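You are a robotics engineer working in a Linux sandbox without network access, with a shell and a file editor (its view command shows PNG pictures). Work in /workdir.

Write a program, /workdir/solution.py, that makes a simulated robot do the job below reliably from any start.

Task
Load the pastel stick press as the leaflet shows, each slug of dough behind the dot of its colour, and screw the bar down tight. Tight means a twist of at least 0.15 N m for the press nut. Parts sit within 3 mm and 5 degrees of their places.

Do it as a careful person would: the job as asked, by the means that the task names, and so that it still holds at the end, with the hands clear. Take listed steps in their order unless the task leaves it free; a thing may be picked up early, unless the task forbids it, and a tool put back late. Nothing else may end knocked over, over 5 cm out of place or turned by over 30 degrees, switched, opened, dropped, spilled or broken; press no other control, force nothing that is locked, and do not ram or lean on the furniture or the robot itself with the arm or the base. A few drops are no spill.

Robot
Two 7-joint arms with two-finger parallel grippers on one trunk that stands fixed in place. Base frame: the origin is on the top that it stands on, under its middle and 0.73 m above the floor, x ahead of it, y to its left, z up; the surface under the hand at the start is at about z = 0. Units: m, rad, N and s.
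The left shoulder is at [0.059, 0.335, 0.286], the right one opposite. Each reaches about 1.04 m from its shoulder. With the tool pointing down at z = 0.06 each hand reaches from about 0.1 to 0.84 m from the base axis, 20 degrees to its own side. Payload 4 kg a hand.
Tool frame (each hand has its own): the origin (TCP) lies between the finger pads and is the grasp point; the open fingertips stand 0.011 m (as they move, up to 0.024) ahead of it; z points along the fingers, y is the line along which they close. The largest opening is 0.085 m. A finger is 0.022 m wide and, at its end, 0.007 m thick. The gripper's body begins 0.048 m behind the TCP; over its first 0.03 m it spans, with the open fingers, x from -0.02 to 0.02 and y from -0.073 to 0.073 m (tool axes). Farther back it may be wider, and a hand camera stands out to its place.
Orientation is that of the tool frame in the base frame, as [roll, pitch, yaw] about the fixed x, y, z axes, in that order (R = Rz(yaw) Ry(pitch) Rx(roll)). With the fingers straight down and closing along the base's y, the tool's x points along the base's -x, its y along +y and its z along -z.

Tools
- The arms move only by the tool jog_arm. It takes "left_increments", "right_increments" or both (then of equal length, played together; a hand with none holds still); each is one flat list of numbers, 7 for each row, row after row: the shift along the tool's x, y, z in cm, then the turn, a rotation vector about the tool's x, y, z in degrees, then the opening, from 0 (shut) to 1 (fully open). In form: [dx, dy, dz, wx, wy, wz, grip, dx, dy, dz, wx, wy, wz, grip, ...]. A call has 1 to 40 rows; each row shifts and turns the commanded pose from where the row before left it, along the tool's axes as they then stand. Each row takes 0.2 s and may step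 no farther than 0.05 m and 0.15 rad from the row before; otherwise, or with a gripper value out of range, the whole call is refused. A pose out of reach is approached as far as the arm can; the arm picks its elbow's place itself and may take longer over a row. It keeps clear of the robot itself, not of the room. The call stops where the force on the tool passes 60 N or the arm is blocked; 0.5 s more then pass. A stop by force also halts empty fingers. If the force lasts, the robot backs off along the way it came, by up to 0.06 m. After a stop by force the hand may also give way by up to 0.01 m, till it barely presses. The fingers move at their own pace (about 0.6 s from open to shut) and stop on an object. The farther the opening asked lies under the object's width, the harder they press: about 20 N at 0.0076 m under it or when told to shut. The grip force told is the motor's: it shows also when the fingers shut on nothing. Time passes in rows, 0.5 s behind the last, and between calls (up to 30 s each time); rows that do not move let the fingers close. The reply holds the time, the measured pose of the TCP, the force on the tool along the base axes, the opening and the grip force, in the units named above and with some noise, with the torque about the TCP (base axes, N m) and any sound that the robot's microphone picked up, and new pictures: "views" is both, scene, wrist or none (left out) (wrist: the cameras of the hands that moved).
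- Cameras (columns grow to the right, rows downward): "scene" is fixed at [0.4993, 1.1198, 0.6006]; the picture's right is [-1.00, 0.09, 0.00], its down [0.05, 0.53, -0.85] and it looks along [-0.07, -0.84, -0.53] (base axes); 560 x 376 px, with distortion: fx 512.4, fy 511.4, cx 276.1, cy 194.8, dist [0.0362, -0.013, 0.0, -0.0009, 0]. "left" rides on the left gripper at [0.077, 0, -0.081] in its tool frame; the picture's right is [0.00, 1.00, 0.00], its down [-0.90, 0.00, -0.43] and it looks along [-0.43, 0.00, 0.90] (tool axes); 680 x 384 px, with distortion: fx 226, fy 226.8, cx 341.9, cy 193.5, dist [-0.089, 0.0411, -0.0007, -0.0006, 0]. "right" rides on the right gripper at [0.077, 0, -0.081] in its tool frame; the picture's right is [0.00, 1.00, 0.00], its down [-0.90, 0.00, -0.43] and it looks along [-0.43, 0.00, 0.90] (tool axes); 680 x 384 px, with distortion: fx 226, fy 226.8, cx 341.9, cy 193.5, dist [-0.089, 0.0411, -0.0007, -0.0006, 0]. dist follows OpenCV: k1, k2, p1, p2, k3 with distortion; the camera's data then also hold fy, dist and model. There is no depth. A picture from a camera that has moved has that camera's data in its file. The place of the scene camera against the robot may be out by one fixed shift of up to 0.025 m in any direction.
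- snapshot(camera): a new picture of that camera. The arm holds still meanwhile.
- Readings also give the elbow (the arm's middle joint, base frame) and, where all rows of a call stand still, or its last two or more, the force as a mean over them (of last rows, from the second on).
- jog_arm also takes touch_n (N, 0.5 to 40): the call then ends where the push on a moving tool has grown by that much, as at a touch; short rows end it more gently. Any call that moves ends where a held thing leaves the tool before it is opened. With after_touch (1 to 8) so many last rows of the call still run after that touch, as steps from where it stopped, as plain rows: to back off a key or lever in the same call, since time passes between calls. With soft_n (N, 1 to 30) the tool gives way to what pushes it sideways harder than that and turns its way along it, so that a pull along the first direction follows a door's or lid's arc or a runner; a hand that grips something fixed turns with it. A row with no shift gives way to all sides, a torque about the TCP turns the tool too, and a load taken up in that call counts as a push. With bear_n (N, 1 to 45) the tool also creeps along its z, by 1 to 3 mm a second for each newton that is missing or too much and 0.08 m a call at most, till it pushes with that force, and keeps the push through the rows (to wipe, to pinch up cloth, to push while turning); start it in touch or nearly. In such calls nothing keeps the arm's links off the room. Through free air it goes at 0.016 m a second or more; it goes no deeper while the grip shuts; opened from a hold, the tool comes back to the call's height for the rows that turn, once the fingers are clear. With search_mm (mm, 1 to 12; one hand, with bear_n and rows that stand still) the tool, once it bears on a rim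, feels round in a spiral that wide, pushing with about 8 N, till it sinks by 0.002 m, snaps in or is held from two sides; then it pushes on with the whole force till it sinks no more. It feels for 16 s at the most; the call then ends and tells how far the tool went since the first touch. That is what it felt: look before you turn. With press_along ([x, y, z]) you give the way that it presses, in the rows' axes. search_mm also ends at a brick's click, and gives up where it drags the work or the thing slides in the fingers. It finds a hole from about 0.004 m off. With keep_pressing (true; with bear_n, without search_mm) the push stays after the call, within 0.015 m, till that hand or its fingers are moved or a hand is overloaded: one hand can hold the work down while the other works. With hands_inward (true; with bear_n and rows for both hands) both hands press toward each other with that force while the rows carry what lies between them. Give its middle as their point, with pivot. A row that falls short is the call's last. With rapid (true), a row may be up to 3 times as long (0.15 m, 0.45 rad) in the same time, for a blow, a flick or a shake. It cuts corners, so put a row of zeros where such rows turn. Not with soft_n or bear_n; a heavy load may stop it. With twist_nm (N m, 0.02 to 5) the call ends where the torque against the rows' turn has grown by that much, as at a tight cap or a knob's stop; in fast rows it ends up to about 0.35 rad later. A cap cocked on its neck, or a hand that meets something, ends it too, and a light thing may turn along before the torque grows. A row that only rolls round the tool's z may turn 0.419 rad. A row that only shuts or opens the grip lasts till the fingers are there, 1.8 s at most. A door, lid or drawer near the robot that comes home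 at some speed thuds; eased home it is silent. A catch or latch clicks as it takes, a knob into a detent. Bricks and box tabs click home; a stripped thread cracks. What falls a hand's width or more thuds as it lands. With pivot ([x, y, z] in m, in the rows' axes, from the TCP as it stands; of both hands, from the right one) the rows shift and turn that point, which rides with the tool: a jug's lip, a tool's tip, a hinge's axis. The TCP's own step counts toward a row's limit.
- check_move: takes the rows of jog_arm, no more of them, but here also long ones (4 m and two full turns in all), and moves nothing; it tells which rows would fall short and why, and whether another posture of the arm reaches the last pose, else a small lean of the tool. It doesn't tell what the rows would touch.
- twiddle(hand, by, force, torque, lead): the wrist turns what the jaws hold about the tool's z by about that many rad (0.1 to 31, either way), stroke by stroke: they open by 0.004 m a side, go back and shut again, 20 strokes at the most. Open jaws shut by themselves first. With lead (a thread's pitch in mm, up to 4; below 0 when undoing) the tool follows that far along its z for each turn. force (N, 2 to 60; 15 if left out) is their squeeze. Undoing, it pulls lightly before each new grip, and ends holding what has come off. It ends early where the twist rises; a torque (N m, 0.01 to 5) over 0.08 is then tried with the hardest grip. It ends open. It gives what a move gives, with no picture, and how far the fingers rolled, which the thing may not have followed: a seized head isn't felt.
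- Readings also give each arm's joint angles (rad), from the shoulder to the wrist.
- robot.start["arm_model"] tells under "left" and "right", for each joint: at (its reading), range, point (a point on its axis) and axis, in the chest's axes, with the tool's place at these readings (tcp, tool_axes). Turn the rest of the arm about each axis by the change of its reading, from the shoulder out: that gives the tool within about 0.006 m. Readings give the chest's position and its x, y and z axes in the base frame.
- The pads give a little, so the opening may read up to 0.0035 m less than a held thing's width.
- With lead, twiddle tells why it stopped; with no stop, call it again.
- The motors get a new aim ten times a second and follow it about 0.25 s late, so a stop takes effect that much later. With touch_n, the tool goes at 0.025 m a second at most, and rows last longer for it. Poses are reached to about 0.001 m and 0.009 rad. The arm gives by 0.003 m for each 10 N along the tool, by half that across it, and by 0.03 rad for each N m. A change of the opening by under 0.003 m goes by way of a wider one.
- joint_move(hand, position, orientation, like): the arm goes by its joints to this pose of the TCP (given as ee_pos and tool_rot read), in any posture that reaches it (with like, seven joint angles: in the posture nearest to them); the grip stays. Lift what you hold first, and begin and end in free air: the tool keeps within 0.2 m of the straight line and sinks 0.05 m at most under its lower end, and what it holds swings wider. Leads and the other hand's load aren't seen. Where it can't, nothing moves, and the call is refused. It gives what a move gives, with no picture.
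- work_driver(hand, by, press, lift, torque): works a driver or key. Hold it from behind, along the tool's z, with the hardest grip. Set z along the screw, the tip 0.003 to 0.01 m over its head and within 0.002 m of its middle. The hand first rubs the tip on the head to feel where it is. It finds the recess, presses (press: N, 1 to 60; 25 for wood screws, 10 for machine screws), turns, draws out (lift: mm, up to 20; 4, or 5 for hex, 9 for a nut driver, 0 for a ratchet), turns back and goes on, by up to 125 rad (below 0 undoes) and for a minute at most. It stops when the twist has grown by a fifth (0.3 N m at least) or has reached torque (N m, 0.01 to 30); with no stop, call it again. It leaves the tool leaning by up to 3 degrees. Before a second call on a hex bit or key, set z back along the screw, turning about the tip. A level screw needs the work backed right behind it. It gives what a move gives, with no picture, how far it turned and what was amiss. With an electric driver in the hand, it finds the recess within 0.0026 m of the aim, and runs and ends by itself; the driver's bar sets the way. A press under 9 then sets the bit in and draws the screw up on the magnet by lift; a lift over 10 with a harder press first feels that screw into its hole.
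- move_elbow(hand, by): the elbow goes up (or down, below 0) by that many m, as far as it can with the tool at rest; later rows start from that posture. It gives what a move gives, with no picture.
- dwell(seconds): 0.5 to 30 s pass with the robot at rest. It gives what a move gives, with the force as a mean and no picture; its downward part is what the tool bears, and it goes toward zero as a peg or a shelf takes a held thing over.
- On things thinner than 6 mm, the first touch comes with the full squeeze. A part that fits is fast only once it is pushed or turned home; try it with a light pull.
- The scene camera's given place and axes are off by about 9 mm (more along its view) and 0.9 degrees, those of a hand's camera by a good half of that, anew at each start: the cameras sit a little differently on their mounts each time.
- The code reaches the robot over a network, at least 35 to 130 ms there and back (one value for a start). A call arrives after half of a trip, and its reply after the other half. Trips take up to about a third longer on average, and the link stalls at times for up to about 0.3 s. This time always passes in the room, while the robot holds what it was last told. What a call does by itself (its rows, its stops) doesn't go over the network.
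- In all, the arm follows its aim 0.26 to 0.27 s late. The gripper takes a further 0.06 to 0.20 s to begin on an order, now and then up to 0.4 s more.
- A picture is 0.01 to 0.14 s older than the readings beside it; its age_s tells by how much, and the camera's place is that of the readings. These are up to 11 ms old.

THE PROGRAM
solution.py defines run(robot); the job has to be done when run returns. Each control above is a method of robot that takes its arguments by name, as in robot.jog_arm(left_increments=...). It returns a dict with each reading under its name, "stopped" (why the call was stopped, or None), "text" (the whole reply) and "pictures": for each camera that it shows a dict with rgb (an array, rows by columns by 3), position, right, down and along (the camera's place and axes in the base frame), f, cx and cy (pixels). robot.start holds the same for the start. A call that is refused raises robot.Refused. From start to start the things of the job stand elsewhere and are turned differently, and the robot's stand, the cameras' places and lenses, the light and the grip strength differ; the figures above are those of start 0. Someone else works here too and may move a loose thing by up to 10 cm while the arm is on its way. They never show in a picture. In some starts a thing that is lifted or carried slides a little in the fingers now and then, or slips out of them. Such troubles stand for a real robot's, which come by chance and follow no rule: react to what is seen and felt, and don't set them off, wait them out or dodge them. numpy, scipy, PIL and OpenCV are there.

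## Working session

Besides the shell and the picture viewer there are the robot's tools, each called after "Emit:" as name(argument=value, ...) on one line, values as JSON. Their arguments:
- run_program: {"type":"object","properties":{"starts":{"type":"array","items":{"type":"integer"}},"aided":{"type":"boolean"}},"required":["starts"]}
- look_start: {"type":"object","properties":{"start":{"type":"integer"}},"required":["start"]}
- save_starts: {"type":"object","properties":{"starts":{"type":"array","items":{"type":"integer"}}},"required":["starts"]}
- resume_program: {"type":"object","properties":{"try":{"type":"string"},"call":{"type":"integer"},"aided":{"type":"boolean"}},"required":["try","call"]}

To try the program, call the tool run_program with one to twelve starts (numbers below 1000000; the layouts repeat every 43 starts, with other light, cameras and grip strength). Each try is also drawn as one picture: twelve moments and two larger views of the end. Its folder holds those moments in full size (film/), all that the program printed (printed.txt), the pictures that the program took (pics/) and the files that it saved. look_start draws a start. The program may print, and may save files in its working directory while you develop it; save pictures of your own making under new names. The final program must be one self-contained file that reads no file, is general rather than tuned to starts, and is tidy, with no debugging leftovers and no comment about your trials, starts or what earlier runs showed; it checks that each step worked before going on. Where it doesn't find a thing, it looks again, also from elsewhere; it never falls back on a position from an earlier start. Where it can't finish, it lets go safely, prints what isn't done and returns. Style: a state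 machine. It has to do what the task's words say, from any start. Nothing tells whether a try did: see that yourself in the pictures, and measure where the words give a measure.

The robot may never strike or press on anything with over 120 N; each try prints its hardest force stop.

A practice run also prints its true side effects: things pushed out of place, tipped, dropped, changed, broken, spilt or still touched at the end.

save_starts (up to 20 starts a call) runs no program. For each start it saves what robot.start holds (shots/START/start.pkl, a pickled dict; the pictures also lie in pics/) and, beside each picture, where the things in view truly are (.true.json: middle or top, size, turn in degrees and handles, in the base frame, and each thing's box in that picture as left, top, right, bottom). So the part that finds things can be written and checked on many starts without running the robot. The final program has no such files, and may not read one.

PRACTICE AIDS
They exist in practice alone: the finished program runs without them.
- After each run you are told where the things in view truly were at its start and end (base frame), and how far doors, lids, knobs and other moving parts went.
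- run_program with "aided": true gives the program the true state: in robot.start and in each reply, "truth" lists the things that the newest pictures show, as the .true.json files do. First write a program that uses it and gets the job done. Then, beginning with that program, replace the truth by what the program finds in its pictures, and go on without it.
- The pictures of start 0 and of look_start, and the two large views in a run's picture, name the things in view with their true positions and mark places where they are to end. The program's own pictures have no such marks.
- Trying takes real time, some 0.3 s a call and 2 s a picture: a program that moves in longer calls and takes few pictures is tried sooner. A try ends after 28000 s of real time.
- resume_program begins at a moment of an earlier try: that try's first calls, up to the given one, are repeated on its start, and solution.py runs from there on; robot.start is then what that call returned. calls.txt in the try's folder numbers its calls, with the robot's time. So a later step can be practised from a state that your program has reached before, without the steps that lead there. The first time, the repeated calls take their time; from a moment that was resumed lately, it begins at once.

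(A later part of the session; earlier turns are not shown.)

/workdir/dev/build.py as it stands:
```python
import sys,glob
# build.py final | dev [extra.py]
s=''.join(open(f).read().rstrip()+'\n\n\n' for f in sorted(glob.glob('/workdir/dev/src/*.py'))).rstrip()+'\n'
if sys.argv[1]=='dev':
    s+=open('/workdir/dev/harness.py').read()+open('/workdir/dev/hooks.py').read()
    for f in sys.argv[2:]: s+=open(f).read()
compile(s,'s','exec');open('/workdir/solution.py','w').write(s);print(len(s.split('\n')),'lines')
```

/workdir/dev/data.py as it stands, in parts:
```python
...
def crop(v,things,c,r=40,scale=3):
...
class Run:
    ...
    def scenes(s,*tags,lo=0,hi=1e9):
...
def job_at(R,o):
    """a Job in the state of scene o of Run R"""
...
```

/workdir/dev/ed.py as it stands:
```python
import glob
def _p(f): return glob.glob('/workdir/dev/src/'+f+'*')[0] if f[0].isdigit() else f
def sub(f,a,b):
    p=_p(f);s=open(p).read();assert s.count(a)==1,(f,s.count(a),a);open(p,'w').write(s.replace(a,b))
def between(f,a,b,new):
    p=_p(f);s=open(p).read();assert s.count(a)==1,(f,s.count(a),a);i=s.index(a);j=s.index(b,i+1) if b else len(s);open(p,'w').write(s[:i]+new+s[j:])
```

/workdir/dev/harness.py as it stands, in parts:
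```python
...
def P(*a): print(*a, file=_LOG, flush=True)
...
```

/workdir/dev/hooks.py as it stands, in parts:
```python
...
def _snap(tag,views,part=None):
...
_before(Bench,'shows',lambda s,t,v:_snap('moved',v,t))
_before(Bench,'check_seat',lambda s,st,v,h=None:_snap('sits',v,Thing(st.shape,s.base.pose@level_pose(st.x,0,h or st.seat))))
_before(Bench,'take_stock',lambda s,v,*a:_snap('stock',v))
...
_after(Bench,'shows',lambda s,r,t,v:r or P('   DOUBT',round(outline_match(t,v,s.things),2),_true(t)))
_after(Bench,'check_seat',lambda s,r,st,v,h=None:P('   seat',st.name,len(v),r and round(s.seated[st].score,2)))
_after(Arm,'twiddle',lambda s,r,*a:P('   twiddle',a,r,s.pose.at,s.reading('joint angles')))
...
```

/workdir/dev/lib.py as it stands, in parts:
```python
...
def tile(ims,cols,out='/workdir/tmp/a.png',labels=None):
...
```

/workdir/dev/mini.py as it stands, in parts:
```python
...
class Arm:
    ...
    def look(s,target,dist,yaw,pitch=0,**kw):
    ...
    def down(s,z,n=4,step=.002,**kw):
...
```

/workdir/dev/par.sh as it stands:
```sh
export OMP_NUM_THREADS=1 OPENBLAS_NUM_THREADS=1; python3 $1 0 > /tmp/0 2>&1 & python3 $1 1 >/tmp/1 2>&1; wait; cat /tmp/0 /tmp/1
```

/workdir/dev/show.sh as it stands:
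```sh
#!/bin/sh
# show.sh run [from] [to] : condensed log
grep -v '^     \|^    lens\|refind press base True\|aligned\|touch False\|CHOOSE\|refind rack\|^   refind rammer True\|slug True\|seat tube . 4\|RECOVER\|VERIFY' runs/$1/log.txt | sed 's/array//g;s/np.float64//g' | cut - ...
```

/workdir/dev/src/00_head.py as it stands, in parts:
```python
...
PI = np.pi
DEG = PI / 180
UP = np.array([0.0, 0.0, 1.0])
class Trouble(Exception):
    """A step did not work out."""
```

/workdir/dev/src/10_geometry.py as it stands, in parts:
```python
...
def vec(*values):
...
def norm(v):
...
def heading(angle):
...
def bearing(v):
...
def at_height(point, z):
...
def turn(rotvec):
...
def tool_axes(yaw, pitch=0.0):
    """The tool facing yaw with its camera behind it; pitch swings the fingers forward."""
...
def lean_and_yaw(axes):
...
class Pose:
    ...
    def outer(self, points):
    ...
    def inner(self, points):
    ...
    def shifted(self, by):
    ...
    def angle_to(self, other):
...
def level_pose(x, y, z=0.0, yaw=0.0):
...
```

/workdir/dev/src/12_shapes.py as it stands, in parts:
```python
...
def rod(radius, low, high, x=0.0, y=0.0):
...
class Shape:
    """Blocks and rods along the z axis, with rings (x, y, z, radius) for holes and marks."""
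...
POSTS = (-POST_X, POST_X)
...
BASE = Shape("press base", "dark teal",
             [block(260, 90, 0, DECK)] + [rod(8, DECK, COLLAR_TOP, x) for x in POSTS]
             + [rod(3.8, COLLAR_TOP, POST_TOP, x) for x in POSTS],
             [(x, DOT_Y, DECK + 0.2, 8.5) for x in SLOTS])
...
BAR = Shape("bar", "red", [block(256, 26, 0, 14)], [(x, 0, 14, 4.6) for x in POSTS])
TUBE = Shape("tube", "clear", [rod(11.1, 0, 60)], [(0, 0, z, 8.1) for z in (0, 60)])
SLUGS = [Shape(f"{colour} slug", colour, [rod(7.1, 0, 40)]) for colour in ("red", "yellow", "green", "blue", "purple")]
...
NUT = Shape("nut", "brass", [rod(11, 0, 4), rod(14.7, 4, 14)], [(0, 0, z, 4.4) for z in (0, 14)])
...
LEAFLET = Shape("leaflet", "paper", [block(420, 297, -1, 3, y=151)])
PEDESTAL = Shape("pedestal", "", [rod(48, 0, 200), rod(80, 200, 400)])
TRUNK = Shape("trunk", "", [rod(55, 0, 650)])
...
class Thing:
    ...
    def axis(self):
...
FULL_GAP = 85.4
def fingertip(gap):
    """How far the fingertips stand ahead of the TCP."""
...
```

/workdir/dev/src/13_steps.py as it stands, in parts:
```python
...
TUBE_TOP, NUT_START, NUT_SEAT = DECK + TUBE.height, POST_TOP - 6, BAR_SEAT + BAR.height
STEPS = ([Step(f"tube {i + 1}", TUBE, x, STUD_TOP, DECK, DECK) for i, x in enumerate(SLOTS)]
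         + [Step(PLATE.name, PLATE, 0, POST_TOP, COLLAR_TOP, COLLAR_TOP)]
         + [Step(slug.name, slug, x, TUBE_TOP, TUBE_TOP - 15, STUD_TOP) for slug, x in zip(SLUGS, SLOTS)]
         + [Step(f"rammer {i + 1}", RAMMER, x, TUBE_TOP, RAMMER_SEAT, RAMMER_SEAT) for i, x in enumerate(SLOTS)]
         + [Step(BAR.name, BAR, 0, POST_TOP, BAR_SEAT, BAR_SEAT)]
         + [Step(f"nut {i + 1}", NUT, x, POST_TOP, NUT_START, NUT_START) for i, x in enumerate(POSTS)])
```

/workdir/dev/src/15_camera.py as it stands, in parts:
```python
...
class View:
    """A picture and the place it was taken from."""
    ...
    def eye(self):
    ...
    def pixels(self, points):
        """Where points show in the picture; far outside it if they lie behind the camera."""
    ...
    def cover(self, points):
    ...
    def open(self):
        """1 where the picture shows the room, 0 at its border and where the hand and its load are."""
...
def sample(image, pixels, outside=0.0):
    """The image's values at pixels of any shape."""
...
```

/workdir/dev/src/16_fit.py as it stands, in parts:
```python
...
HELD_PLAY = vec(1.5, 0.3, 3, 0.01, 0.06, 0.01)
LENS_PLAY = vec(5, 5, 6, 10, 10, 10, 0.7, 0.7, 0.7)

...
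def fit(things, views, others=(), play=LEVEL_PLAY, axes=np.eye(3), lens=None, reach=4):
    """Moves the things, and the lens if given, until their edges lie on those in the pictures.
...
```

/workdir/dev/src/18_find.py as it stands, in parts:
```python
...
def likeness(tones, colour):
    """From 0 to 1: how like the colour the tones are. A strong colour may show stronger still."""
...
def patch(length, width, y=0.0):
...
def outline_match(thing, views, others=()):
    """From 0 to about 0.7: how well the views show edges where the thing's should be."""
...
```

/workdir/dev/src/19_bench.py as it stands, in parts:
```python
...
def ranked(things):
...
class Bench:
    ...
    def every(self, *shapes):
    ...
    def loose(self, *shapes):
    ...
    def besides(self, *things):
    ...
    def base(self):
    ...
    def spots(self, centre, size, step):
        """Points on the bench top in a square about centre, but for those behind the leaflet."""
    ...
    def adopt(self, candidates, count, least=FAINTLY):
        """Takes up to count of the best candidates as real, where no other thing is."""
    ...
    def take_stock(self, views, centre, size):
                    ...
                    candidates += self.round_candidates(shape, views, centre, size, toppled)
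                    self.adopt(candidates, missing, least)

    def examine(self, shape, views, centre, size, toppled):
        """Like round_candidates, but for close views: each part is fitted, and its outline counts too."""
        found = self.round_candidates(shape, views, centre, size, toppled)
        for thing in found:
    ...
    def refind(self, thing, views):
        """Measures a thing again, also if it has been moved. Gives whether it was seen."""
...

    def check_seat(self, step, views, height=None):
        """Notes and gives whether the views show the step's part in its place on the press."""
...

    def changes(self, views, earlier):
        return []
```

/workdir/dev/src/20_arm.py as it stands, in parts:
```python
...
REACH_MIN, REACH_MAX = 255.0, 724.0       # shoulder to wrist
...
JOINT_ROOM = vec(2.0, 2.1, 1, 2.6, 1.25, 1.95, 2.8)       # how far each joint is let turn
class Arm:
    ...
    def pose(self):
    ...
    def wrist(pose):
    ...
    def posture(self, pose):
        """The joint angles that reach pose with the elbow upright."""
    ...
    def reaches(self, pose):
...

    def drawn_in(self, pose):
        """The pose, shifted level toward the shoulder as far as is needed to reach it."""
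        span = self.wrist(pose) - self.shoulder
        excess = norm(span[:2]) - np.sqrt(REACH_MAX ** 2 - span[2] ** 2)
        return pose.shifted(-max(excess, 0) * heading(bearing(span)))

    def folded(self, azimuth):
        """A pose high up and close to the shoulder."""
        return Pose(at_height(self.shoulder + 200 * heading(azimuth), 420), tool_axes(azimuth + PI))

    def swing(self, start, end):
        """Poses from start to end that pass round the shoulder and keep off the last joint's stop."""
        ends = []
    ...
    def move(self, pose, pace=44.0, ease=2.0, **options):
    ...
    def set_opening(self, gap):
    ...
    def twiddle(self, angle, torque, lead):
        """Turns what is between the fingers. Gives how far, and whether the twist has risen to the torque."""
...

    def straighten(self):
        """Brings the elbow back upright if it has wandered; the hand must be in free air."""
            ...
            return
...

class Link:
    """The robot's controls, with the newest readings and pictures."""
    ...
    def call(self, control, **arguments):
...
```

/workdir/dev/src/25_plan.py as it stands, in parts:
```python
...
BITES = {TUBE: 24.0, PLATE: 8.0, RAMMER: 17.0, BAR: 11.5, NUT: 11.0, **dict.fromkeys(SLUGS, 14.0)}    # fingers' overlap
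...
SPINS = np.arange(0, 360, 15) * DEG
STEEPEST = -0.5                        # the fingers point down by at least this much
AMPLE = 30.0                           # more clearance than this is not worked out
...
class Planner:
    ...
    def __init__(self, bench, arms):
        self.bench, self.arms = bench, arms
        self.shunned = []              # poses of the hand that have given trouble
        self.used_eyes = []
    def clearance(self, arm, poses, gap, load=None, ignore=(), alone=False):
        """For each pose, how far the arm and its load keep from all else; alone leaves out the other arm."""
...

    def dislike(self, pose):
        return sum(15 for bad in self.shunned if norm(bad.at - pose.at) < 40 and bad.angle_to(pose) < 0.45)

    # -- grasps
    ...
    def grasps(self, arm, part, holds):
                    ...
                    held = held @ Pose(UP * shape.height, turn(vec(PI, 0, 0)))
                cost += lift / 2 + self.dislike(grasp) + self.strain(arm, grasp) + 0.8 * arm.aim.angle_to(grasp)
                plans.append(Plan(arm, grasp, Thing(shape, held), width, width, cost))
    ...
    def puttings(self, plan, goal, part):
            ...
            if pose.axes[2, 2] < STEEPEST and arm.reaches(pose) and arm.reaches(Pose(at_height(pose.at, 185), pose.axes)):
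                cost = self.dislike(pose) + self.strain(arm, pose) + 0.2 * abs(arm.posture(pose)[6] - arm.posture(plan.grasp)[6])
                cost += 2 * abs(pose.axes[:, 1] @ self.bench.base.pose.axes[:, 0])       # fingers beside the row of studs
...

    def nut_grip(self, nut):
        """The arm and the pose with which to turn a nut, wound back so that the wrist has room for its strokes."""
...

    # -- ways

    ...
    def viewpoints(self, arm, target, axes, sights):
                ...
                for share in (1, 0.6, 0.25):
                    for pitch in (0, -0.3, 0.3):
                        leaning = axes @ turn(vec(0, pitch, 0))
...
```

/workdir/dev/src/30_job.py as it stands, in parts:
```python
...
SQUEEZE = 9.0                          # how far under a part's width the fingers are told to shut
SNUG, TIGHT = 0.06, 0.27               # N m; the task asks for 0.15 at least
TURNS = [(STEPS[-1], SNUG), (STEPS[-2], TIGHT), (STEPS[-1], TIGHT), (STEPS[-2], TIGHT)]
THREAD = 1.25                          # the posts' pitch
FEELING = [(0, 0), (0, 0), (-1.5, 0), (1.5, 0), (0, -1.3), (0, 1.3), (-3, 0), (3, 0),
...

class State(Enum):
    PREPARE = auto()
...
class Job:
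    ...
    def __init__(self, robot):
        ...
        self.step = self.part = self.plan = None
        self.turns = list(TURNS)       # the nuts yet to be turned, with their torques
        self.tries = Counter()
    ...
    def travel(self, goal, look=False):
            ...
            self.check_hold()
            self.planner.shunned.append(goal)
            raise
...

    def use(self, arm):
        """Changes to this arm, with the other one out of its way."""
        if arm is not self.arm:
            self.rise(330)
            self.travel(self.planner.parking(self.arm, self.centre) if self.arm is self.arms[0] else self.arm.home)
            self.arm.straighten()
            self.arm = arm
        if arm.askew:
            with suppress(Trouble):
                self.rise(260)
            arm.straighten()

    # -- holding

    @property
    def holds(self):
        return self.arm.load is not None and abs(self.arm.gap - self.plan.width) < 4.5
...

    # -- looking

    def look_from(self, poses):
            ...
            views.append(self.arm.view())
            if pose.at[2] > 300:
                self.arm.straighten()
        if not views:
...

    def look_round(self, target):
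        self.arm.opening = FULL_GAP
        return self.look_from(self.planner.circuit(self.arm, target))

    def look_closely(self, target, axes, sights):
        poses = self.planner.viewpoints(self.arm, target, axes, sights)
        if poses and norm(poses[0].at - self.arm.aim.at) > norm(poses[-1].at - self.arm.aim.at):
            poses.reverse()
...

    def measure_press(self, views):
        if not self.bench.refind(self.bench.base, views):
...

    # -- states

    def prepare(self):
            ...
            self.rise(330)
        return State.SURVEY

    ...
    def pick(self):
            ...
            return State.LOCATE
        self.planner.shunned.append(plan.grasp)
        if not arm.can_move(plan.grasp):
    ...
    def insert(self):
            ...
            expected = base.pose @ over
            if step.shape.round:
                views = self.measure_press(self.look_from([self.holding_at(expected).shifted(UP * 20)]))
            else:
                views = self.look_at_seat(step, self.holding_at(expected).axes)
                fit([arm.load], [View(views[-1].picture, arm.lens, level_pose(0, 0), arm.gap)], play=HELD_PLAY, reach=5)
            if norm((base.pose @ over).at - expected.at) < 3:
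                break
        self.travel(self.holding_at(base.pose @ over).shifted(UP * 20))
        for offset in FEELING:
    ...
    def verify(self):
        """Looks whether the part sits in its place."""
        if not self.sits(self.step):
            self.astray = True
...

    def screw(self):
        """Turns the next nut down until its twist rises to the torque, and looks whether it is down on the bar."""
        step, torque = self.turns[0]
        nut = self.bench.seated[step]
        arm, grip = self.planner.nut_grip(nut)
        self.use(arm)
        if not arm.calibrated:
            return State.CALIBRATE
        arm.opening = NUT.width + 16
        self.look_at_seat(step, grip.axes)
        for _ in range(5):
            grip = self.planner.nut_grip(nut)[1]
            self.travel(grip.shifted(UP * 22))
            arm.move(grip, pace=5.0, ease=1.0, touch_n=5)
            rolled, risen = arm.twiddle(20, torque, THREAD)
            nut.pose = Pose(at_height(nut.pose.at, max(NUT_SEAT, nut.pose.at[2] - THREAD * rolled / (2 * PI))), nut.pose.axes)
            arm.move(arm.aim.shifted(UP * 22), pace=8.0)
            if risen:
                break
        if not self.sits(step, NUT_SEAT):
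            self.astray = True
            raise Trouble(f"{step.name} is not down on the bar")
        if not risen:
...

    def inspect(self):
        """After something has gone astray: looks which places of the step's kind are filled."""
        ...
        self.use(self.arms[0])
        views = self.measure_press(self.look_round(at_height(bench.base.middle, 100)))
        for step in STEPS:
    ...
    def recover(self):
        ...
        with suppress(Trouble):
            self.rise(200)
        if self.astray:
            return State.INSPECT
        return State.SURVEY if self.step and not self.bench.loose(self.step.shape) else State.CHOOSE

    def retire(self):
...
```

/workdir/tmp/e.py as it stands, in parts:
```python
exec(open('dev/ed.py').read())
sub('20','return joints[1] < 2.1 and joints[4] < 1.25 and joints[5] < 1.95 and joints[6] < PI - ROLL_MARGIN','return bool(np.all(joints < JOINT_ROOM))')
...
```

```bash
cd /workdir && ls runs/022_start4 runs/022_start4/film | head -40; cat > tmp/n2.py <<'E'
import sys;sys.path.insert(0,'dev')
from data import *
R=Run('022_start4');ims=[];lab=[]
for o in R.scenes('refind',lo=355):
    for v in o.views[:2]:
        B=o.bench.base.pose;x=min(POSTS,key=lambda x:norm(B.outer(vec(x,0,120))-np.mean([w.tool.at for w in o.views],0)))
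        ims.append(crop(v,[],B.outer(vec(x*.9,0,115)),45,3));lab.append(f'{v.n} {x}')
tile(ims[:20],5,labels=lab)
E
python3 tmp/n2.py
```

```text
runs/022_start4:
calls.txt
film
film.png
log.txt
pics
printed.txt
rec.pkl
rec1.pkl
snap.pkl
solution.py

runs/022_start4/film:
00_0s.png
01_42s.png
02_109s.png
03_141s.png
04_202s.png
05_283s.png
06_397s.png
07_555s.png
08_766s.png
09_951s.png
10_1138s.png
11_1330s.png
```

View /workdir/tmp/a.png

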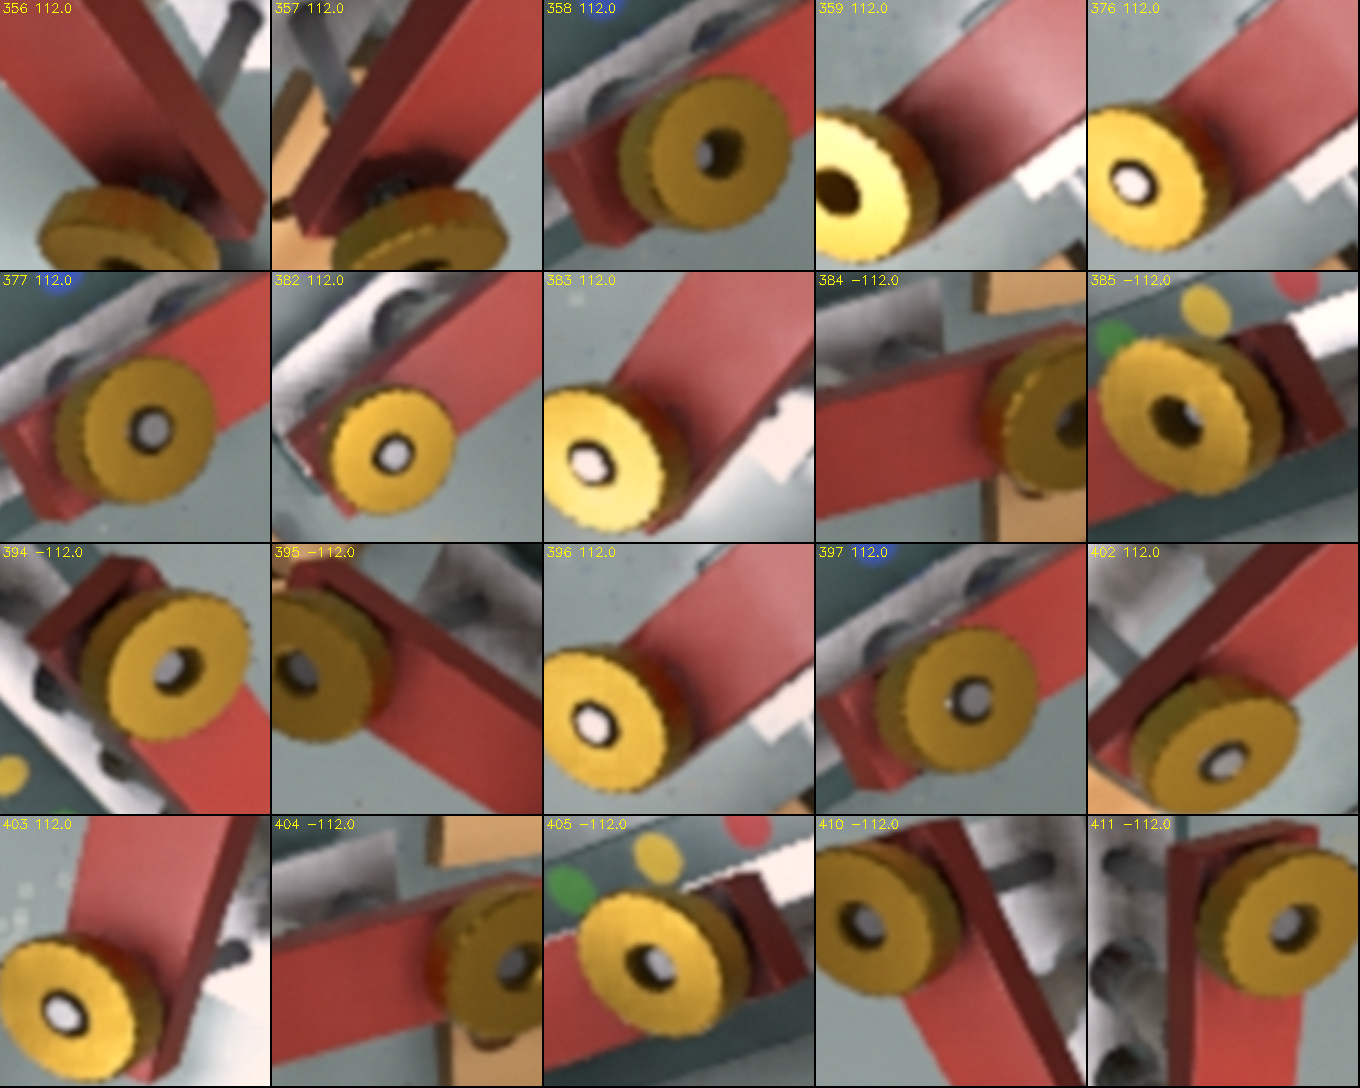

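```bash
cd /workdir && cat > tmp/n2.py <<'E'
import sys;sys.path.insert(0,'dev')
from data import *
for s in [(4,7),(6,8)][int(sys.argv[1])]:
  R=Run(f'022_start{s}')
  for o in R.scenes('refind',lo=325):
    b=o.bench
    if o.part.shape is not BASE or not [t for t in b.seated.values() if t.shape is BAR]: continue
    b.refind(b.base,o.views)
    bar=copy(b.every(BAR)[0]);B=b.base.pose;x=min(POSTS,key=lambda x:norm(B.outer(vec(x,0,120))-np.mean([w.eye.outer(vec(0,0,180)) for w in o.views],0)))
    f=[fit([bar],o.views,b.every(NUT),vec(2,2,4,.03,.05,.01),B.axes,reach=5) for _ in range(2)]
    print(s,o.n,x,len(o.views),[round(float(bar.pose.outer(vec(x,0,14))[2]),1) for x in POSTS],round(f[1],2))
E
sh dev/par.sh tmp/n2.py
```

```text
4 334 -112.0 1 [124.0, 111.9] 0.81
4 342 -112.0 2 [120.0, 120.8] 0.58
4 351 112.0 1 [117.6, 118.5] 0.85
4 357 112.0 2 [121.1, 120.2] 0.54
4 359 112.0 2 [122.8, 119.9] 0.66
4 377 112.0 2 [132.2, 118.6] 0.64
4 383 112.0 2 [127.7, 119.2] 0.77
4 385 -112.0 2 [126.6, 118.0] 0.8
4 395 -112.0 2 [124.0, 119.3] 0.71
4 397 112.0 2 [129.8, 118.0] 0.68
4 403 112.0 2 [124.1, 119.6] 0.64
4 405 -112.0 2 [125.4, 118.1] 0.8
4 411 -112.0 2 [124.1, 120.0] 0.8
7 328 -112.0 2 [120.8, 121.4] 0.57
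7 337 112.0 1 [116.3, 120.7] 0.81
7 346 112.0 2 [120.8, 120.8] 0.51
7 348 112.0 2 [119.5, 120.9] 0.9
7 358 112.0 2 [120.2, 120.8] 0.88
7 368 112.0 2 [120.2, 120.1] 0.89
7 374 112.0 2 [125.4, 121.5] 0.8
7 376 -112.0 2 [126.9, 120.0] 0.81
7 386 -112.0 2 [125.1, 120.8] 0.75
7 388 112.0 2 [123.1, 119.7] 0.84
7 394 112.0 2 [123.7, 121.3] 0.82
7 396 -112.0 2 [124.9, 119.0] 0.88
7 402 -112.0 2 [124.8, 120.7] 0.85
7 407 -112.0 4 [124.0, 120.5] 0.64
6 332 -112.0 1 [118.0, 117.0] 0.79
6 340 -112.0 2 [120.1, 120.9] 0.62
6 365 112.0 1 [118.6, 120.1] 0.81
6 374 112.0 2 [113.9, 122.3] 0.49
6 378 112.0 2 [120.0, 119.9] 0.68
6 388 112.0 2 [120.2, 120.1] 0.63
6 398 112.0 2 [119.9, 120.4] 0.62
6 404 112.0 2 [127.2, 120.1] 0.66
6 406 -112.0 2 [127.7, 120.1] 0.74
6 416 -112.0 2 [125.0, 120.1] 0.77
6 418 112.0 2 [124.5, 119.5] 0.66
6 424 112.0 2 [123.9, 119.7] 0.79
6 426 -112.0 2 [123.7, 119.4] 0.78
6 432 -112.0 2 [124.1, 120.2] 0.79
8 327 -112.0 1 [118.3, 119.7] 0.86
8 334 -112.0 2 [120.3, 121.6] 0.65
8 343 112.0 1 [116.7, 118.8] 0.77
8 351 112.0 2 [118.6, 120.7] 0.5
8 353 112.0 2 [120.0, 119.9] 0.75
8 367 112.0 2 [128.9, 119.6] 0.89
8 371 -112.0 2 [126.6, 122.5] 0.83
8 381 -112.0 2 [126.0, 118.2] 0.88
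8 386 -112.0 4 [124.7, 120.0] 0.66
8 390 112.0 2 [126.3, 119.3] 0.64
8 396 112.0 2 [125.2, 119.9] 0.8
8 399 -112.0 2 [125.2, 120.0] 0.9
8 405 -112.0 2 [124.9, 119.1] 0.82
8 410 -112.0 4 [124.6, 119.6] 0.64
```

```bash
cd /workdir && dev/show.sh 022_start1 | tail -32 | cut -c1-260; echo; dev/show.sh 022_start24 | tail -22; echo; dev/show.sh 022_start36 | tail -24
```

```text
[305 744s r866] LOCATE nut 1
   refind nut True [252.9 282.4   7. ] 0.76 
   plan left [256.  281.5  27.5] pitch -12 open 53.4 cost 12 
[308 755s r876] PICK nut 1
   held gap 30.0 [ 2.7 -0.  27.4] 
[313 763s r884] INSERT nut 1
   touch True [0.4 0.3 1.7] foot 127.4 F [-0.9, 1.1, 0.3]
   seat nut 1 2 0.64
[320 778s r901] LOCATE nut 2
   plan right [ 94.9 109.6  24.4] pitch 56 open 53.4 cost 119 STAGED
[322 786s r906] CALIBRATE nut 2
[333 827s r937] LOCATE nut 2
   refind nut True [ 84.  108.3   7. ] 0.74 
!!! [338] locate nut 2: the nut needs another approach
[339 848s r949] LOCATE nut 2
  [340 jog_arm] ['right hand out of reach, approached as far as the arm can: row 3 (row 3: joint 6 at its end (1 is at the shoulder); short by 0.008 m and 0.0 rad)']
!!! [340] locate nut 2: the right arm stopped: row 3 (row 3: joint 6 at its end (1 is at the shoulder); short by 0.008 m and 0.0 rad)
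[340 850s r950] LOCATE nut 2
  [341 jog_arm] ['right hand out of reach, approached as far as the arm can: row 1 (row 1: joint 6 at its end (1 is at the shoulder); short by 0.009 m and 0.0 rad)']
!!! [341] locate nut 2: the right arm stopped: row 1 (row 1: joint 6 at its end (1 is at the shoulder); short by 0.009 m and 0.0 rad)
[341 851s r951] LOCATE nut 2
  [342 jog_arm] ['right hand out of reach, approached as far as the arm can: row 1 (row 1: joint 6 at its end (1 is at the shoulder); short by 0.009 m and 0.0 rad)']
!!! [342] locate nut 2: the right arm stopped: row 1 (row 1: joint 6 at its end (1 is at the shoulder); short by 0.009 m and 0.0 rad)
[342 852s r952] LOCATE nut 2
  [343 jog_arm] ['right hand out of reach, approached as far as the arm can: row 1 (row 1: joint 6 at its end (1 is at the shoulder); short by 0.009 m and 0.0 rad)']
!!! [343] locate nut 2: the right arm stopped: row 1 (row 1: joint 6 at its end (1 is at the shoulder); short by 0.009 m and 0.0 rad)
[343 853s r952] LOCATE nut 2
  [344 jog_arm] ['right hand out of reach, approached as far as the arm can: row 1 (row 1: joint 6 at its end (1 is at the shoulder); short by 0.009 m and 0.0 rad)']
!!! [344] locate nut 2: the right arm stopped: row 1 (row 1: joint 6 at its end (1 is at the shoulder); short by 0.009 m and 0.0 rad)
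[344 854s r953] RETIRE nut 2
  [345 jog_arm] ['right hand out of reach, approached as far as the arm can: row 1 (row 1: joint 6 at its end (1 is at the shoulder); short by 0.009 m and 0.0 rad)']
END 345 854.4 953

   plan left [183.4 181.8  28.2] pitch -24 open 53.4 cost 12 
[391 1125s r1264] PICK nut 2
   held gap 30.9 [ 5.2 -0.  28.3] 
[396 1134s r1271] INSERT nut 2
   touch True [0.1 0.1 1.3] foot 127.2 F [1.1, 0.4, 0.1]
   seat nut 2 2 0.59
[403 1152s r1294] SCREW 
[406 1165s r1303] CALIBRATE 
[416 1199s r1336] SCREW 
!!! [416] screw None: there is no place to look from
[416 1199s r1336] SCREW 
!!! [416] screw None: there is no place to look from
[416 1199s r1336] SCREW 
!!! [416] screw None: there is no place to look from
[416 1199s r1336] SCREW 
!!! [416] screw None: there is no place to look from
[416 1199s r1336] SCREW 
!!! [416] screw None: there is no place to look from
[416 1199s r1336] SCREW 
!!! [416] screw None: there is no place to look from
[416 1199s r1336] RETIRE 
END 417 1203.3 1338

   plan right [ 141.2 -378.9   46.5] pitch -45 open 35.6 cost 33 
[372 1015s r1094] PICK rammer 5
  [373 jog_arm] ["right hand out of reach, approached as far as the arm can: row 5 (row 5: the arm would meet the robot's body; short by 0.009 m and 0.0 rad)"]
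!!! [373] pick rammer 5: the right arm stopped: row 5 (row 5: the arm would meet the robot's body; short by 0.009 m and 0.0 rad)
[374 1018s r1097] LOCATE rammer 5
   plan right [ 141.3 -378.9   46.5] pitch -45 open 35.6 cost 33 
[379 1030s r1106] PICK rammer 5
!!! [379] pick rammer 5: the right hand has no clear way
[380 1032s r1108] LOCATE rammer 5
   plan right [ 141.3 -378.9   46.5] pitch -45 open 35.6 cost 33 
[383 1040s r1117] PICK rammer 5
  [384 jog_arm] ["right hand out of reach, approached as far as the arm can: row 5 (row 5: the arm would meet the robot's body; short by 0.009 m and 0.0 rad)"]
!!! [384] pick rammer 5: the right arm stopped: row 5 (row 5: the arm would meet the robot's body; short by 0.009 m and 0.0 rad)
[385 1043s r1121] LOCATE rammer 5
   plan right [ 141.4 -379.2   46.5] pitch -45 open 35.6 cost 33 
[390 1054s r1139] PICK rammer 5
!!! [390] pick rammer 5: the right hand has no clear way
[391 1056s r1141] LOCATE rammer 5
   plan right [ 141.4 -379.2   46.5] pitch -45 open 35.6 cost 33 
[394 1064s r1153] PICK rammer 5
  [395 jog_arm] ["right hand out of reach, approached as far as the arm can: row 5 (row 5: the arm would meet the robot's body; short by 0.008 m and 0.0 rad)"]
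!!! [395] pick rammer 5: the right arm stopped: row 5 (row 5: the arm would meet the robot's body; short by 0.008 m and 0.0 rad)
[395 1066s r1155] RETIRE rammer 5
END 396 1069.1 1157
```

```bash
cd /workdir
cat > tmp/e1.py <<'E'
exec(open('dev/ed.py').read())
between('20','    def drawn_in(','    def folded(','''    def drawn_in(self, pose):
        """The pose, shifted level toward the shoulder and stood more upright as far as is needed to reach it."""
        for _ in range(50):
            span = self.wrist(pose) - self.shoulder
            inward = -heading(bearing(span))
            pose = pose.shifted(inward * max(0, norm(span[:2]) - np.sqrt(REACH_MAX ** 2 - span[2] ** 2)))
            if abs(self.posture(pose)[5]) < JOINT_ROOM[5]:
                break
            pose = Pose(pose.at + 3 * inward, turn(-0.04 * lean_and_yaw(pose.axes)[0]) @ pose.axes)
        return pose

''')
between('20','    def straighten(','class Link','''    def repose(self, pose):
        """Goes to the pose by the joints, with the elbow upright; the hand must be in free air. Gives whether it could."""
        with suppress(Trouble):
            self.link.call("joint_move", hand=self.name, position=list(pose.at / 1000), like=list(self.posture(pose)),
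                           orientation=list(Rotation.from_matrix(pose.axes).as_euler("xyz")))
            self.aim = self.pose
            return True
        return False

    def straighten(self):
        """Brings the elbow back upright: where the hand is, or else a little way toward the folded pose."""
        folded = self.folded(bearing(self.wrist(self.aim) - self.shoulder))
        way = [self.aim, *self.swing(self.aim, folded)]
        return any(self.repose(pose) for pose in way[::1 + len(way) // 4] + [folded] if self.reaches(pose))


''')
sub('12','PEDESTAL = Shape("pedestal", "", [rod(48, 0, 200), rod(80, 200, 400)])','PEDESTAL = Shape("pedestal", "", [rod(50, 0, 70), rod(70, 70, 200), rod(80, 200, 400)])')
sub('25','''    def dislike(self, pose):
        return sum(15 for bad in self.shunned if norm(bad.at - pose.at) < 40 and bad.angle_to(pose) < 0.45)
''','''    def dislike(self, arm, pose):
        return sum(6 + 12 * (bad.angle_to(pose) < 0.45) for user, bad in self.shunned if user is arm and norm(bad.at - pose.at) < 65)
''')
sub('25','self.shunned = []              # poses of the hand that have given trouble','self.shunned = []              # arms and poses that have given trouble')
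s=open(_p('25')).read().replace('self.dislike(pose)','self.dislike(arm, pose)').replace('self.dislike(grasp)','self.dislike(arm, grasp)');open(_p('25'),'w').write(s)
between('25','    def nut_grip(','    # -- ways','''    def stroke(self, nut):
        """The arm with which to turn a nut, and the poses of its longest clear stroke, in the sense of screwing down."""
        options = []
        for rank, arm in enumerate(self.arms):
            at = nut.pose.at + UP * (NUT.height - BITES[NUT] + 1 + fingertip(NUT.width))
            poses = [Pose(at, tool_axes(bearing(at - arm.shoulder) + PI - roll)) for roll in ROLLS]
            runs, _ = ndimage.label(self.clearance(arm, poses, NUT.width + 12, None, self.bench.every(BASE, BAR, NUT), True) > 3)
            poses = [pose for pose, run in zip(poses, runs) if run == 1 + np.bincount(runs, minlength=2)[1:].argmax()]
            if len(poses) > 3:
                span = norm(arm.wrist(poses[0].shifted(UP * 15)) - arm.shoulder)
                beyond = max(span - REACH_MAX, REACH_MIN - span, 0)
                options.append((5 * beyond + 30 * rank + self.dislike(arm, poses[0]), rank, poses))
        if not options:
            raise Trouble("there is no room to turn the nut")
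        _, rank, poses = min(options)
        return self.arms[rank], poses

''')
sub('25','STEEPEST = ','ROLLS = np.arange(-2.2, 2.3, 0.2)      # of the wrist while it turns a nut\nSTEEPEST = ')
sub('30','self.planner.shunned.append(goal)','self.planner.shunned.append((arm, goal))')
sub('30','self.planner.shunned.append(plan.grasp)','self.planner.shunned.append((arm, plan.grasp))')
between('30','    def use(','    # -- holding','''    def use(self, arm):
        """Changes to this arm, with the other one out of its way."""
        if arm is not self.arm:
            self.rise(330)
            self.travel(self.planner.parking(self.arm, self.centre) if self.arm is self.arms[0] else self.arm.home)
            self.tidy_elbow()
            self.arm = arm
        self.tidy_elbow()

    def tidy_elbow(self):
        if self.arm.askew:
            with suppress(Trouble):
                self.rise(260)
            self.arm.straighten()

''')
sub('30','''            if pose.at[2] > 300:
                self.arm.straighten()''','''            if pose.at[2] > 300:
                self.tidy_elbow()''')
E
python3 tmp/e1.py && cat > tmp/n3.py <<'E'
import sys;sys.path.insert(0,'dev')
from data import *
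R=Run('022_start24');o=list(R.scenes('sits'))[-1];job=job_at(R,o);b=job.bench;P=job.planner
b.things.append(o.part);b.seated[STEPS[-1]]=o.part
job.link.readings.update(R.R[416][2])
for a in job.arms: a.aim=a.pose;a.opening=45;print(a.name,a.aim.at,a.posture(a.aim))
for st in STEPS[-2:]:
    nut=b.seated[st];arm,poses=P.stroke(nut);print(nut.middle,arm.name,len(poses),arm.posture(poses[0]))
    for y in range(0,360,30):
        print(y,[p.at.round() for p in P.viewpoints(arm,nut.middle,tool_axes(y*DEG),SIDE_SIGHTS)])
E
python3 tmp/n3.py
```

```text
left [127.6 142.2 419.6] [ 1.23 -0.27  0.    1.72 -0.    1.69 -0.  ]
right [446.8 154.6 324.5] [ 0.9   0.84  0.    0.52 -0.    1.78  2.53]
[347.64 530.81 135.  ] left 23 [-0.61  0.31  0.    2.04 -0.    0.79 -2.2 ]
0 [array([395., 632., 193.]), array([376., 429., 205.])]
30 [array([320., 659., 225.]), array([423., 457., 205.])]
60 [array([302., 578., 223.]), array([459., 521., 193.])]
90 [array([246., 578., 193.]), array([449., 578., 193.])]
120 [array([236., 521., 193.]), array([412., 623., 193.])]
150 [array([256., 467., 193.]), array([357., 642., 193.])]
180 [array([300., 429., 193.]), array([300., 632., 193.])]
210 [array([357., 419., 193.]), array([256., 595., 193.])]
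240 [array([412., 439., 193.]), array([236., 541., 193.])]
270 [array([449., 483., 193.]), array([246., 483., 193.])]
300 [array([459., 541., 193.]), array([284., 439., 193.])]
330 [array([439., 595., 193.]), array([338., 419., 193.])]
[209.7  354.32 135.  ] left 4 [-0.16 -0.13  0.    2.56 -0.    0.71 -1.  ]
0 [array([257., 456., 193.]), array([257., 253., 193.])]
30 [array([163., 501., 261.]), array([301., 290., 193.])]
60 [array([321., 345., 193.])]
90 [array([170., 427., 291.]), array([311., 402., 193.])]
120 [array([196., 281., 356.]), array([274., 446., 193.])]
150 [array([139., 221., 265.]), array([219., 466., 193.])]
180 [array([169., 230., 225.]), array([162., 456., 193.])]
210 [array([219., 243., 193.]), array([137., 456., 233.])]
240 [array([274., 263., 193.]), array([ 64., 473., 308.])]
270 [array([311., 307., 193.])]
300 [array([321., 364., 193.]), array([216., 278., 246.])]
330 [array([301., 418., 193.]), array([195., 306., 363.])]
```

```bash
cd /workdir && cat > tmp/e1.py <<'E'
exec(open('dev/ed.py').read())
sub('12','rod(70, 70, 200), rod(80, 200, 400)','rod(68, 70, 400)')
between('25','    def stroke(','    # -- ways','''    def stroke(self, nut):
        """The arm with which to turn a nut, and the poses of its longest clear stroke, in the sense of screwing down."""
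        options = []
        for rank, arm in enumerate(self.arms):
            azimuth = bearing(nut.middle - arm.shoulder)
            for lean in vec(0, -1.5, 1.5, -3, 3, -4.5, 4.5):
                frame = Pose(nut.middle, turn(heading(azimuth + PI / 2) * lean * DEG))
                poses = [frame @ Pose(UP * (fingertip(NUT.width) - 3), tool_axes(azimuth + PI - roll)) for roll in ROLLS]
                runs, _ = ndimage.label(self.clearance(arm, poses, NUT.width + 12, None, self.bench.every(BAR, NUT), True) > 3)
                poses = [pose for pose, run in zip(poses, runs) if run == 1 + np.bincount(runs, minlength=2)[1:].argmax()]
                if len(poses) > 3 and REACH_MIN - 7 < norm(arm.wrist(poses[0]) - arm.shoulder) < REACH_MAX:
                    cost = 7 * abs(lean) + 30 * rank + 100 / len(poses) + self.dislike(arm, poses[0])
                    options.append((cost, arm, poses))
        if not options:
            raise Trouble("there is no room to turn the nut")
        return min(options, key=lambda option: option[0])[1:]

''')
sub('25','for pitch in (0, -0.3, 0.3):','for pitch in (0, -0.3, 0.3, -0.6, 0.6):')
sub('30','''        poses = self.planner.viewpoints(self.arm, target, axes, sights)
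''','''        poses = self.planner.viewpoints(self.arm, target, axes, sights) or self.planner.circuit(self.arm, target)
''')
between('30','    def look_round(','    def look_closely(','''    def look_round(self, target):
        if not self.arm.load:
            self.arm.opening = FULL_GAP
        return self.look_from(self.planner.circuit(self.arm, target))

''')
between('30','    def measure_press(','    # -- states','''    def find_press(self):
        """Looks for the press from all round, and from high up if it has gone from its place."""
        bench, base = self.bench, self.bench.base
        for _ in range(3):
            expected = base.middle
            views = self.look_round(at_height(expected, 100))
            if not bench.refind(base, views):
                bench.refind(base, self.look_from(self.planner.stations(self.arm, bench.spots(expected, 500, 40), 5, expected, 400)))
            elif norm(base.middle - expected) < 40:
                return views
        raise Trouble("the press is not where it was")

    def look_at_press(self, look):
        """Measures the press in the views that look() takes; again if it has moved."""
        base = self.bench.base
        for _ in range(3):
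            expected, views = base.balls, look()
            shift = norm(base.balls - expected).max() if self.bench.refind(base, views) else np.inf
            if shift < 5:
                return views
            if shift > 12:
                self.find_press()
        raise Trouble("the press does not show clearly")

    def look_at_seat(self, step, axes):
        """Looks at a step's place on the press from two sides."""
        seat = vec(step.x, 0, max(45.0, step.seat))
        return self.look_at_press(lambda: self.look_closely(self.bench.base.pose.outer(seat), axes, SIDE_SIGHTS))

    def sits(self, step):
        """Whether the step's part is in its place; where it does not seem to be, a look from all round decides."""
        arm, bench = self.arm, self.bench
        arm.opening = 60.0
        seat = vec(step.x, 0, max(60.0, step.seat))
        return (bench.check_seat(step, self.look_at_seat(step, arm.aim.axes))
                or bench.check_seat(step, self.look_at_press(lambda: self.look_round(bench.base.pose.outer(seat)))))

''')
E
python3 tmp/e1.py; sed -i 's/for y in range(0,360,30)/for y in ()/' tmp/n3.py; python3 tmp/n3.py; grep -h 'refind press base' runs/022_start*/log.txt | awk '{print $0}' | sed 's/.*\] \([0-9.]*\) err/\1 /' | tr -d '[]' | awk '{d=sqrt($2*$2+$3*$3); n++; if(d>1)a++; if(d>1.5)b++; if(d>3)c++} END{print n,a,b,c}'
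```

```text
left [127.6 142.2 419.6] [ 1.23 -0.27  0.    1.72 -0.    1.69 -0.  ]
right [446.8 154.6 324.5] [ 0.9   0.84  0.    0.52 -0.    1.78  2.53]
[347.64 530.81 135.  ] left 23 [-0.61  0.31  0.    2.04 -0.    0.79 -2.2 ]
[209.7  354.32 135.  ] left 23 [-0.16 -0.05  0.    2.5  -0.    0.77 -2.2 ]
347 32 8 6
```

```bash
cd /workdir && cat > tmp/e1.py <<'E'
exec(open('dev/ed.py').read())
between('19','    def check_seat(','    def changes(','''    def check_seat(self, step, views):
        """Notes and gives whether the views show the step's part in its place on the press."""
        self.things = self.besides(self.seated.pop(step, None))
        heights = np.linspace(NUT_SEAT, NUT_START, 3) if step.shape is NUT else [step.seat]
        parts = [Thing(step.shape, self.base.pose @ level_pose(step.x, 0, height)) for height in heights]
        for part in parts:
            if step.shape is NUT:
                fit([part], views, self.things, THREADED_PLAY)
            part.score = outline_match(part, views, self.things)
        part = ranked(parts)[0]
        if step.shape in SLUGS:
            top = part.pose.outer(patch(6, 6) + UP * step.shape.height)
            part.score = min(likeness(sample(view.tones, view.pixels(top)), step.shape.colour).mean()
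                             + (view.cover(top).min() == 0) for view in views) * (part.score > 0.2)
        if part.score > (0.42 if step.shape in (TUBE, NUT) else 0.3):
            self.things.append(part)
            self.seated[step] = part
        return step in self.seated

''')
sub('19','''                    self.adopt(candidates, missing, least)
''','''                    self.adopt(candidates, missing, least)
        for nut in self.loose(NUT):
            if nut.axis[2] < -0.9:         # which side is up shows only from close by
                nut.pose = level_pose(*nut.middle - NUT.middle)
''')
sub('16','LENS_PLAY = ','THREADED_PLAY = vec(0.5, 0.5, 4, 0, 0, 0)\nLENS_PLAY = ')
between('30','SNUG, TIGHT =','THREAD =','''SNUG, TIGHT = 0.06, 0.27               # N m; the task asks for 0.15 at least
''')
sub('30','''class State(Enum):''','''def turns(first, second):
    """The turns of the two nuts, with their torques. The first stops short of the bar, which would else tip."""
    return [(first, None), (second, SNUG), (first, TIGHT), (second, TIGHT), (first, TIGHT)]


class State(Enum):''')
sub('30','self.turns = list(TURNS)       # the nuts yet to be turned, with their torques','self.turns = turns(*STEPS[-2:])')
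sub('30','self.turns = list(TURNS)','self.turns = turns(*STEPS[:-3:-1])')
between('30','    def screw(','    def inspect(','''    def screw(self):
        """Makes the next turn of a nut, and looks whether the nut has come to its height."""
        bench, (step, torque) = self.bench, self.turns[0]
        arm, stroke = self.planner.stroke(bench.seated[step])
        self.use(arm)
        if not arm.calibrated:
            return State.CALIBRATE
        goal = NUT_SEAT + (0 if torque else 2)
        if self.sits(step, stroke[len(stroke) // 3].axes):
            risen = self.turn_nut(bench.seated[step], goal - 3 * bool(torque), torque)
            if self.sits(step, arm.aim.axes):
                high = bench.seated[step].pose.at[2] > goal + 2.2
                if high and risen and torque == TIGHT:
                    self.turns = turns(*sorted(STEPS[-2:], key=lambda each: each is step))
                if high and not (risen and torque == SNUG) or torque and not risen:
                    raise Trouble(f"{step.name} has not come {'down' if high else 'tight'}")
                self.turns.pop(0)
                return State.CHOOSE
        self.astray = True
        raise Trouble(f"{step.name} is not on its post")

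''')
sub('30','''    def sits(self, step):''','''    def sits(self, step, axes):''')
sub('30','self.look_at_seat(step, arm.aim.axes))\n','self.look_at_seat(step, axes))\n')
sub('30','if not self.sits(self.step):','if not self.sits(self.step, self.arm.aim.axes):')
sub('30','''    # -- looking
''','''    def turn_nut(self, nut, height, torque):
        """Turns a nut, stroke by stroke, to the height or till its twist rises to the torque. Gives whether it rose."""
        arm = self.arm
        way = 1 if nut.pose.at[2] > height else -1
        for _ in range(40):
            left = way * (nut.pose.at[2] - height) * 2 * PI / THREAD
            stroke = self.planner.stroke(nut, [arm])[1][::way]
            if left < 0.5:
                break
            self.travel(stroke[0].shifted(UP * 18))
            arm.move(stroke[0], pace=5.0, ease=1.0, touch_n=5)
            angle = min(left, ROLLS[len(stroke) - 1] - ROLLS[0])
            rolled, risen = arm.twiddle(way * angle, torque or TIGHT * (1 if way > 0 else 2), way * THREAD)
            nut.pose = nut.pose.shifted(-UP * way * THREAD * rolled / (2 * PI))
            arm.set_opening(NUT.width + 16)
            arm.move(arm.aim.shifted(UP * 18), pace=8.0)
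            if risen:
                return True
        return False

    # -- looking
''')
sub('30','''        way = 1 if nut''','''        arm.opening = NUT.width + 16
        way = 1 if nut''')
sub('25','def stroke(self, nut):','def stroke(self, nut, arms):')
sub('25','''        for rank, arm in enumerate(self.arms):
            azimuth''','''        for rank, arm in enumerate(arms):
            azimuth''')
sub('30','self.planner.stroke(bench.seated[step])','self.planner.stroke(bench.seated[step], self.arms)')
between('30','''        for _ in range(3):
            expected = base.pose @ over''','        self.travel(self.holding_at(base.pose @ over)','''        if step.shape.round:
            self.look_at_press(lambda: self.look_from([self.holding_at(base.pose @ over).shifted(UP * 20)]))
        else:
            view = self.look_at_seat(step, self.holding_at(base.pose @ over).axes)[-1]
            fit([arm.load], [View(view.picture, arm.lens, level_pose(0, 0), arm.gap)], play=HELD_PLAY, reach=5)
''')
between('30','''        views = self.measure_press(self.look_round(at_height(bench.base.middle, 100)))''','        return State.SURVEY','''        views = self.find_press()
        for step in STEPS:
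            if step.shape is (self.step or STEPS[-1]).shape and (step in bench.seated) != bench.check_seat(step, views):
                self.sits(step, self.arm.aim.axes)
''')
sub('30','''        with suppress(Trouble):
            self.rise(200)
        if self.astray:''','''        try:
            self.rise(200)
        except Trouble:
            arm.straighten()
        if self.astray:''')
sub('dev/hooks.py',"lambda s,st,v,h=None:_snap('sits',v,Thing(st.shape,s.base.pose@level_pose(st.x,0,h or st.seat)))","lambda s,st,v:_snap('sits',v,Thing(st.shape,s.base.pose@level_pose(st.x,0,st.seat)))")
sub('dev/hooks.py',"r and round(s.seated[st].score,2)))","r and round(s.seated[st].score,2),r and st.shape is NUT and s.base.pose.inner(s.seated[st].pose.at)))")
E
python3 tmp/e1.py; grep -n 'measure_press\|TURNS' dev/src/*
```

```text
(no output)
```

```bash
cd /workdir && cat > tmp/e1.py <<'E'
exec(open('dev/ed.py').read())
sub('30','SNUG, TIGHT = 0.06, 0.27               #','TIGHT = 0.27                           #')
between('30','def turns(','class State','''def turns(first, second):
    """The nuts to turn, and how far over the bar each is to stop. The first stops short, or it would tip the bar."""
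    return [(first, 1.8), (second, 0), (first, 0), (second, 0)]


''')
between('30','    def screw(','    def inspect(','''    def screw(self):
        """Makes the next turn of a nut, and looks whether the nut has come to its height."""
        step, short = self.turns[0]
        arm, stroke = self.planner.stroke(self.bench.seated[step], self.arms)
        self.use(arm)
        if not arm.calibrated:
            return State.CALIBRATE
        axes = stroke[len(stroke) // 2].axes
        tight = self.turn_nut(self.measure_nut(step, axes), NUT_SEAT + (short or -3))
        if self.measure_nut(step, axes).pose.at[2] > NUT_SEAT + short + 2.2:
            if tight:
                self.turns = turns(*sorted(NUT_STEPS, key=lambda each: each is step))
            raise Trouble(f"{step.name} has not come down")
        if not short and not tight:
            raise Trouble(f"{step.name} has not come tight")
        self.turns.pop(0)
        return State.CHOOSE

''')
sub('30','''    # -- states
''','''    def measure_nut(self, step, axes):
        if not self.sits(step, axes):
            self.astray = True
            raise Trouble(f"{step.name} is not on its post")
        return self.bench.seated[step]

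    # -- states
''')
sub('30','''def turn_nut(self, nut, height, torque):
        """Turns a nut, stroke by stroke, to the height or till its twist rises to the torque. Gives whether it rose."""''','''def turn_nut(self, nut, height):
        """Turns a nut, stroke by stroke, to the height or till it is tight. Gives whether it is tight."""''')
sub('30','rolled, risen = arm.twiddle(way * angle, torque or TIGHT * (1 if way > 0 else 2), way * THREAD)','rolled, tight = arm.twiddle(way * angle, TIGHT if way > 0 else 3 * TIGHT, way * THREAD)')
sub('30','            if risen:\n                return True','            if tight:\n                return True')
sub('30','turns(*STEPS[-2:])','turns(*NUT_STEPS)')
sub('30','turns(*STEPS[:-3:-1])','turns(*NUT_STEPS[::-1])')
open(_p('13'),'a').write('NUT_STEPS = STEPS[-2:]\n')
E
python3 tmp/e1.py; tail -4 dev/src/13*; sed -i "s/^_DROP=.*/_DROP={'red':.25,'yel':.25,'gre':.25,'blu':.25,'pur':.25,'ram':.25,'nut':.4}/" tmp/drop.py; python3 dev/build.py dev tmp/drop.py
```

```text
         + [Step(f"rammer {i + 1}", RAMMER, x, TUBE_TOP, RAMMER_SEAT, RAMMER_SEAT) for i, x in enumerate(SLOTS)]
         + [Step(BAR.name, BAR, 0, POST_TOP, BAR_SEAT, BAR_SEAT)]
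         + [Step(f"nut {i + 1}", NUT, x, POST_TOP, NUT_START, NUT_START) for i, x in enumerate(POSTS)])
NUT_STEPS = STEPS[-2:]
2052 lines
```

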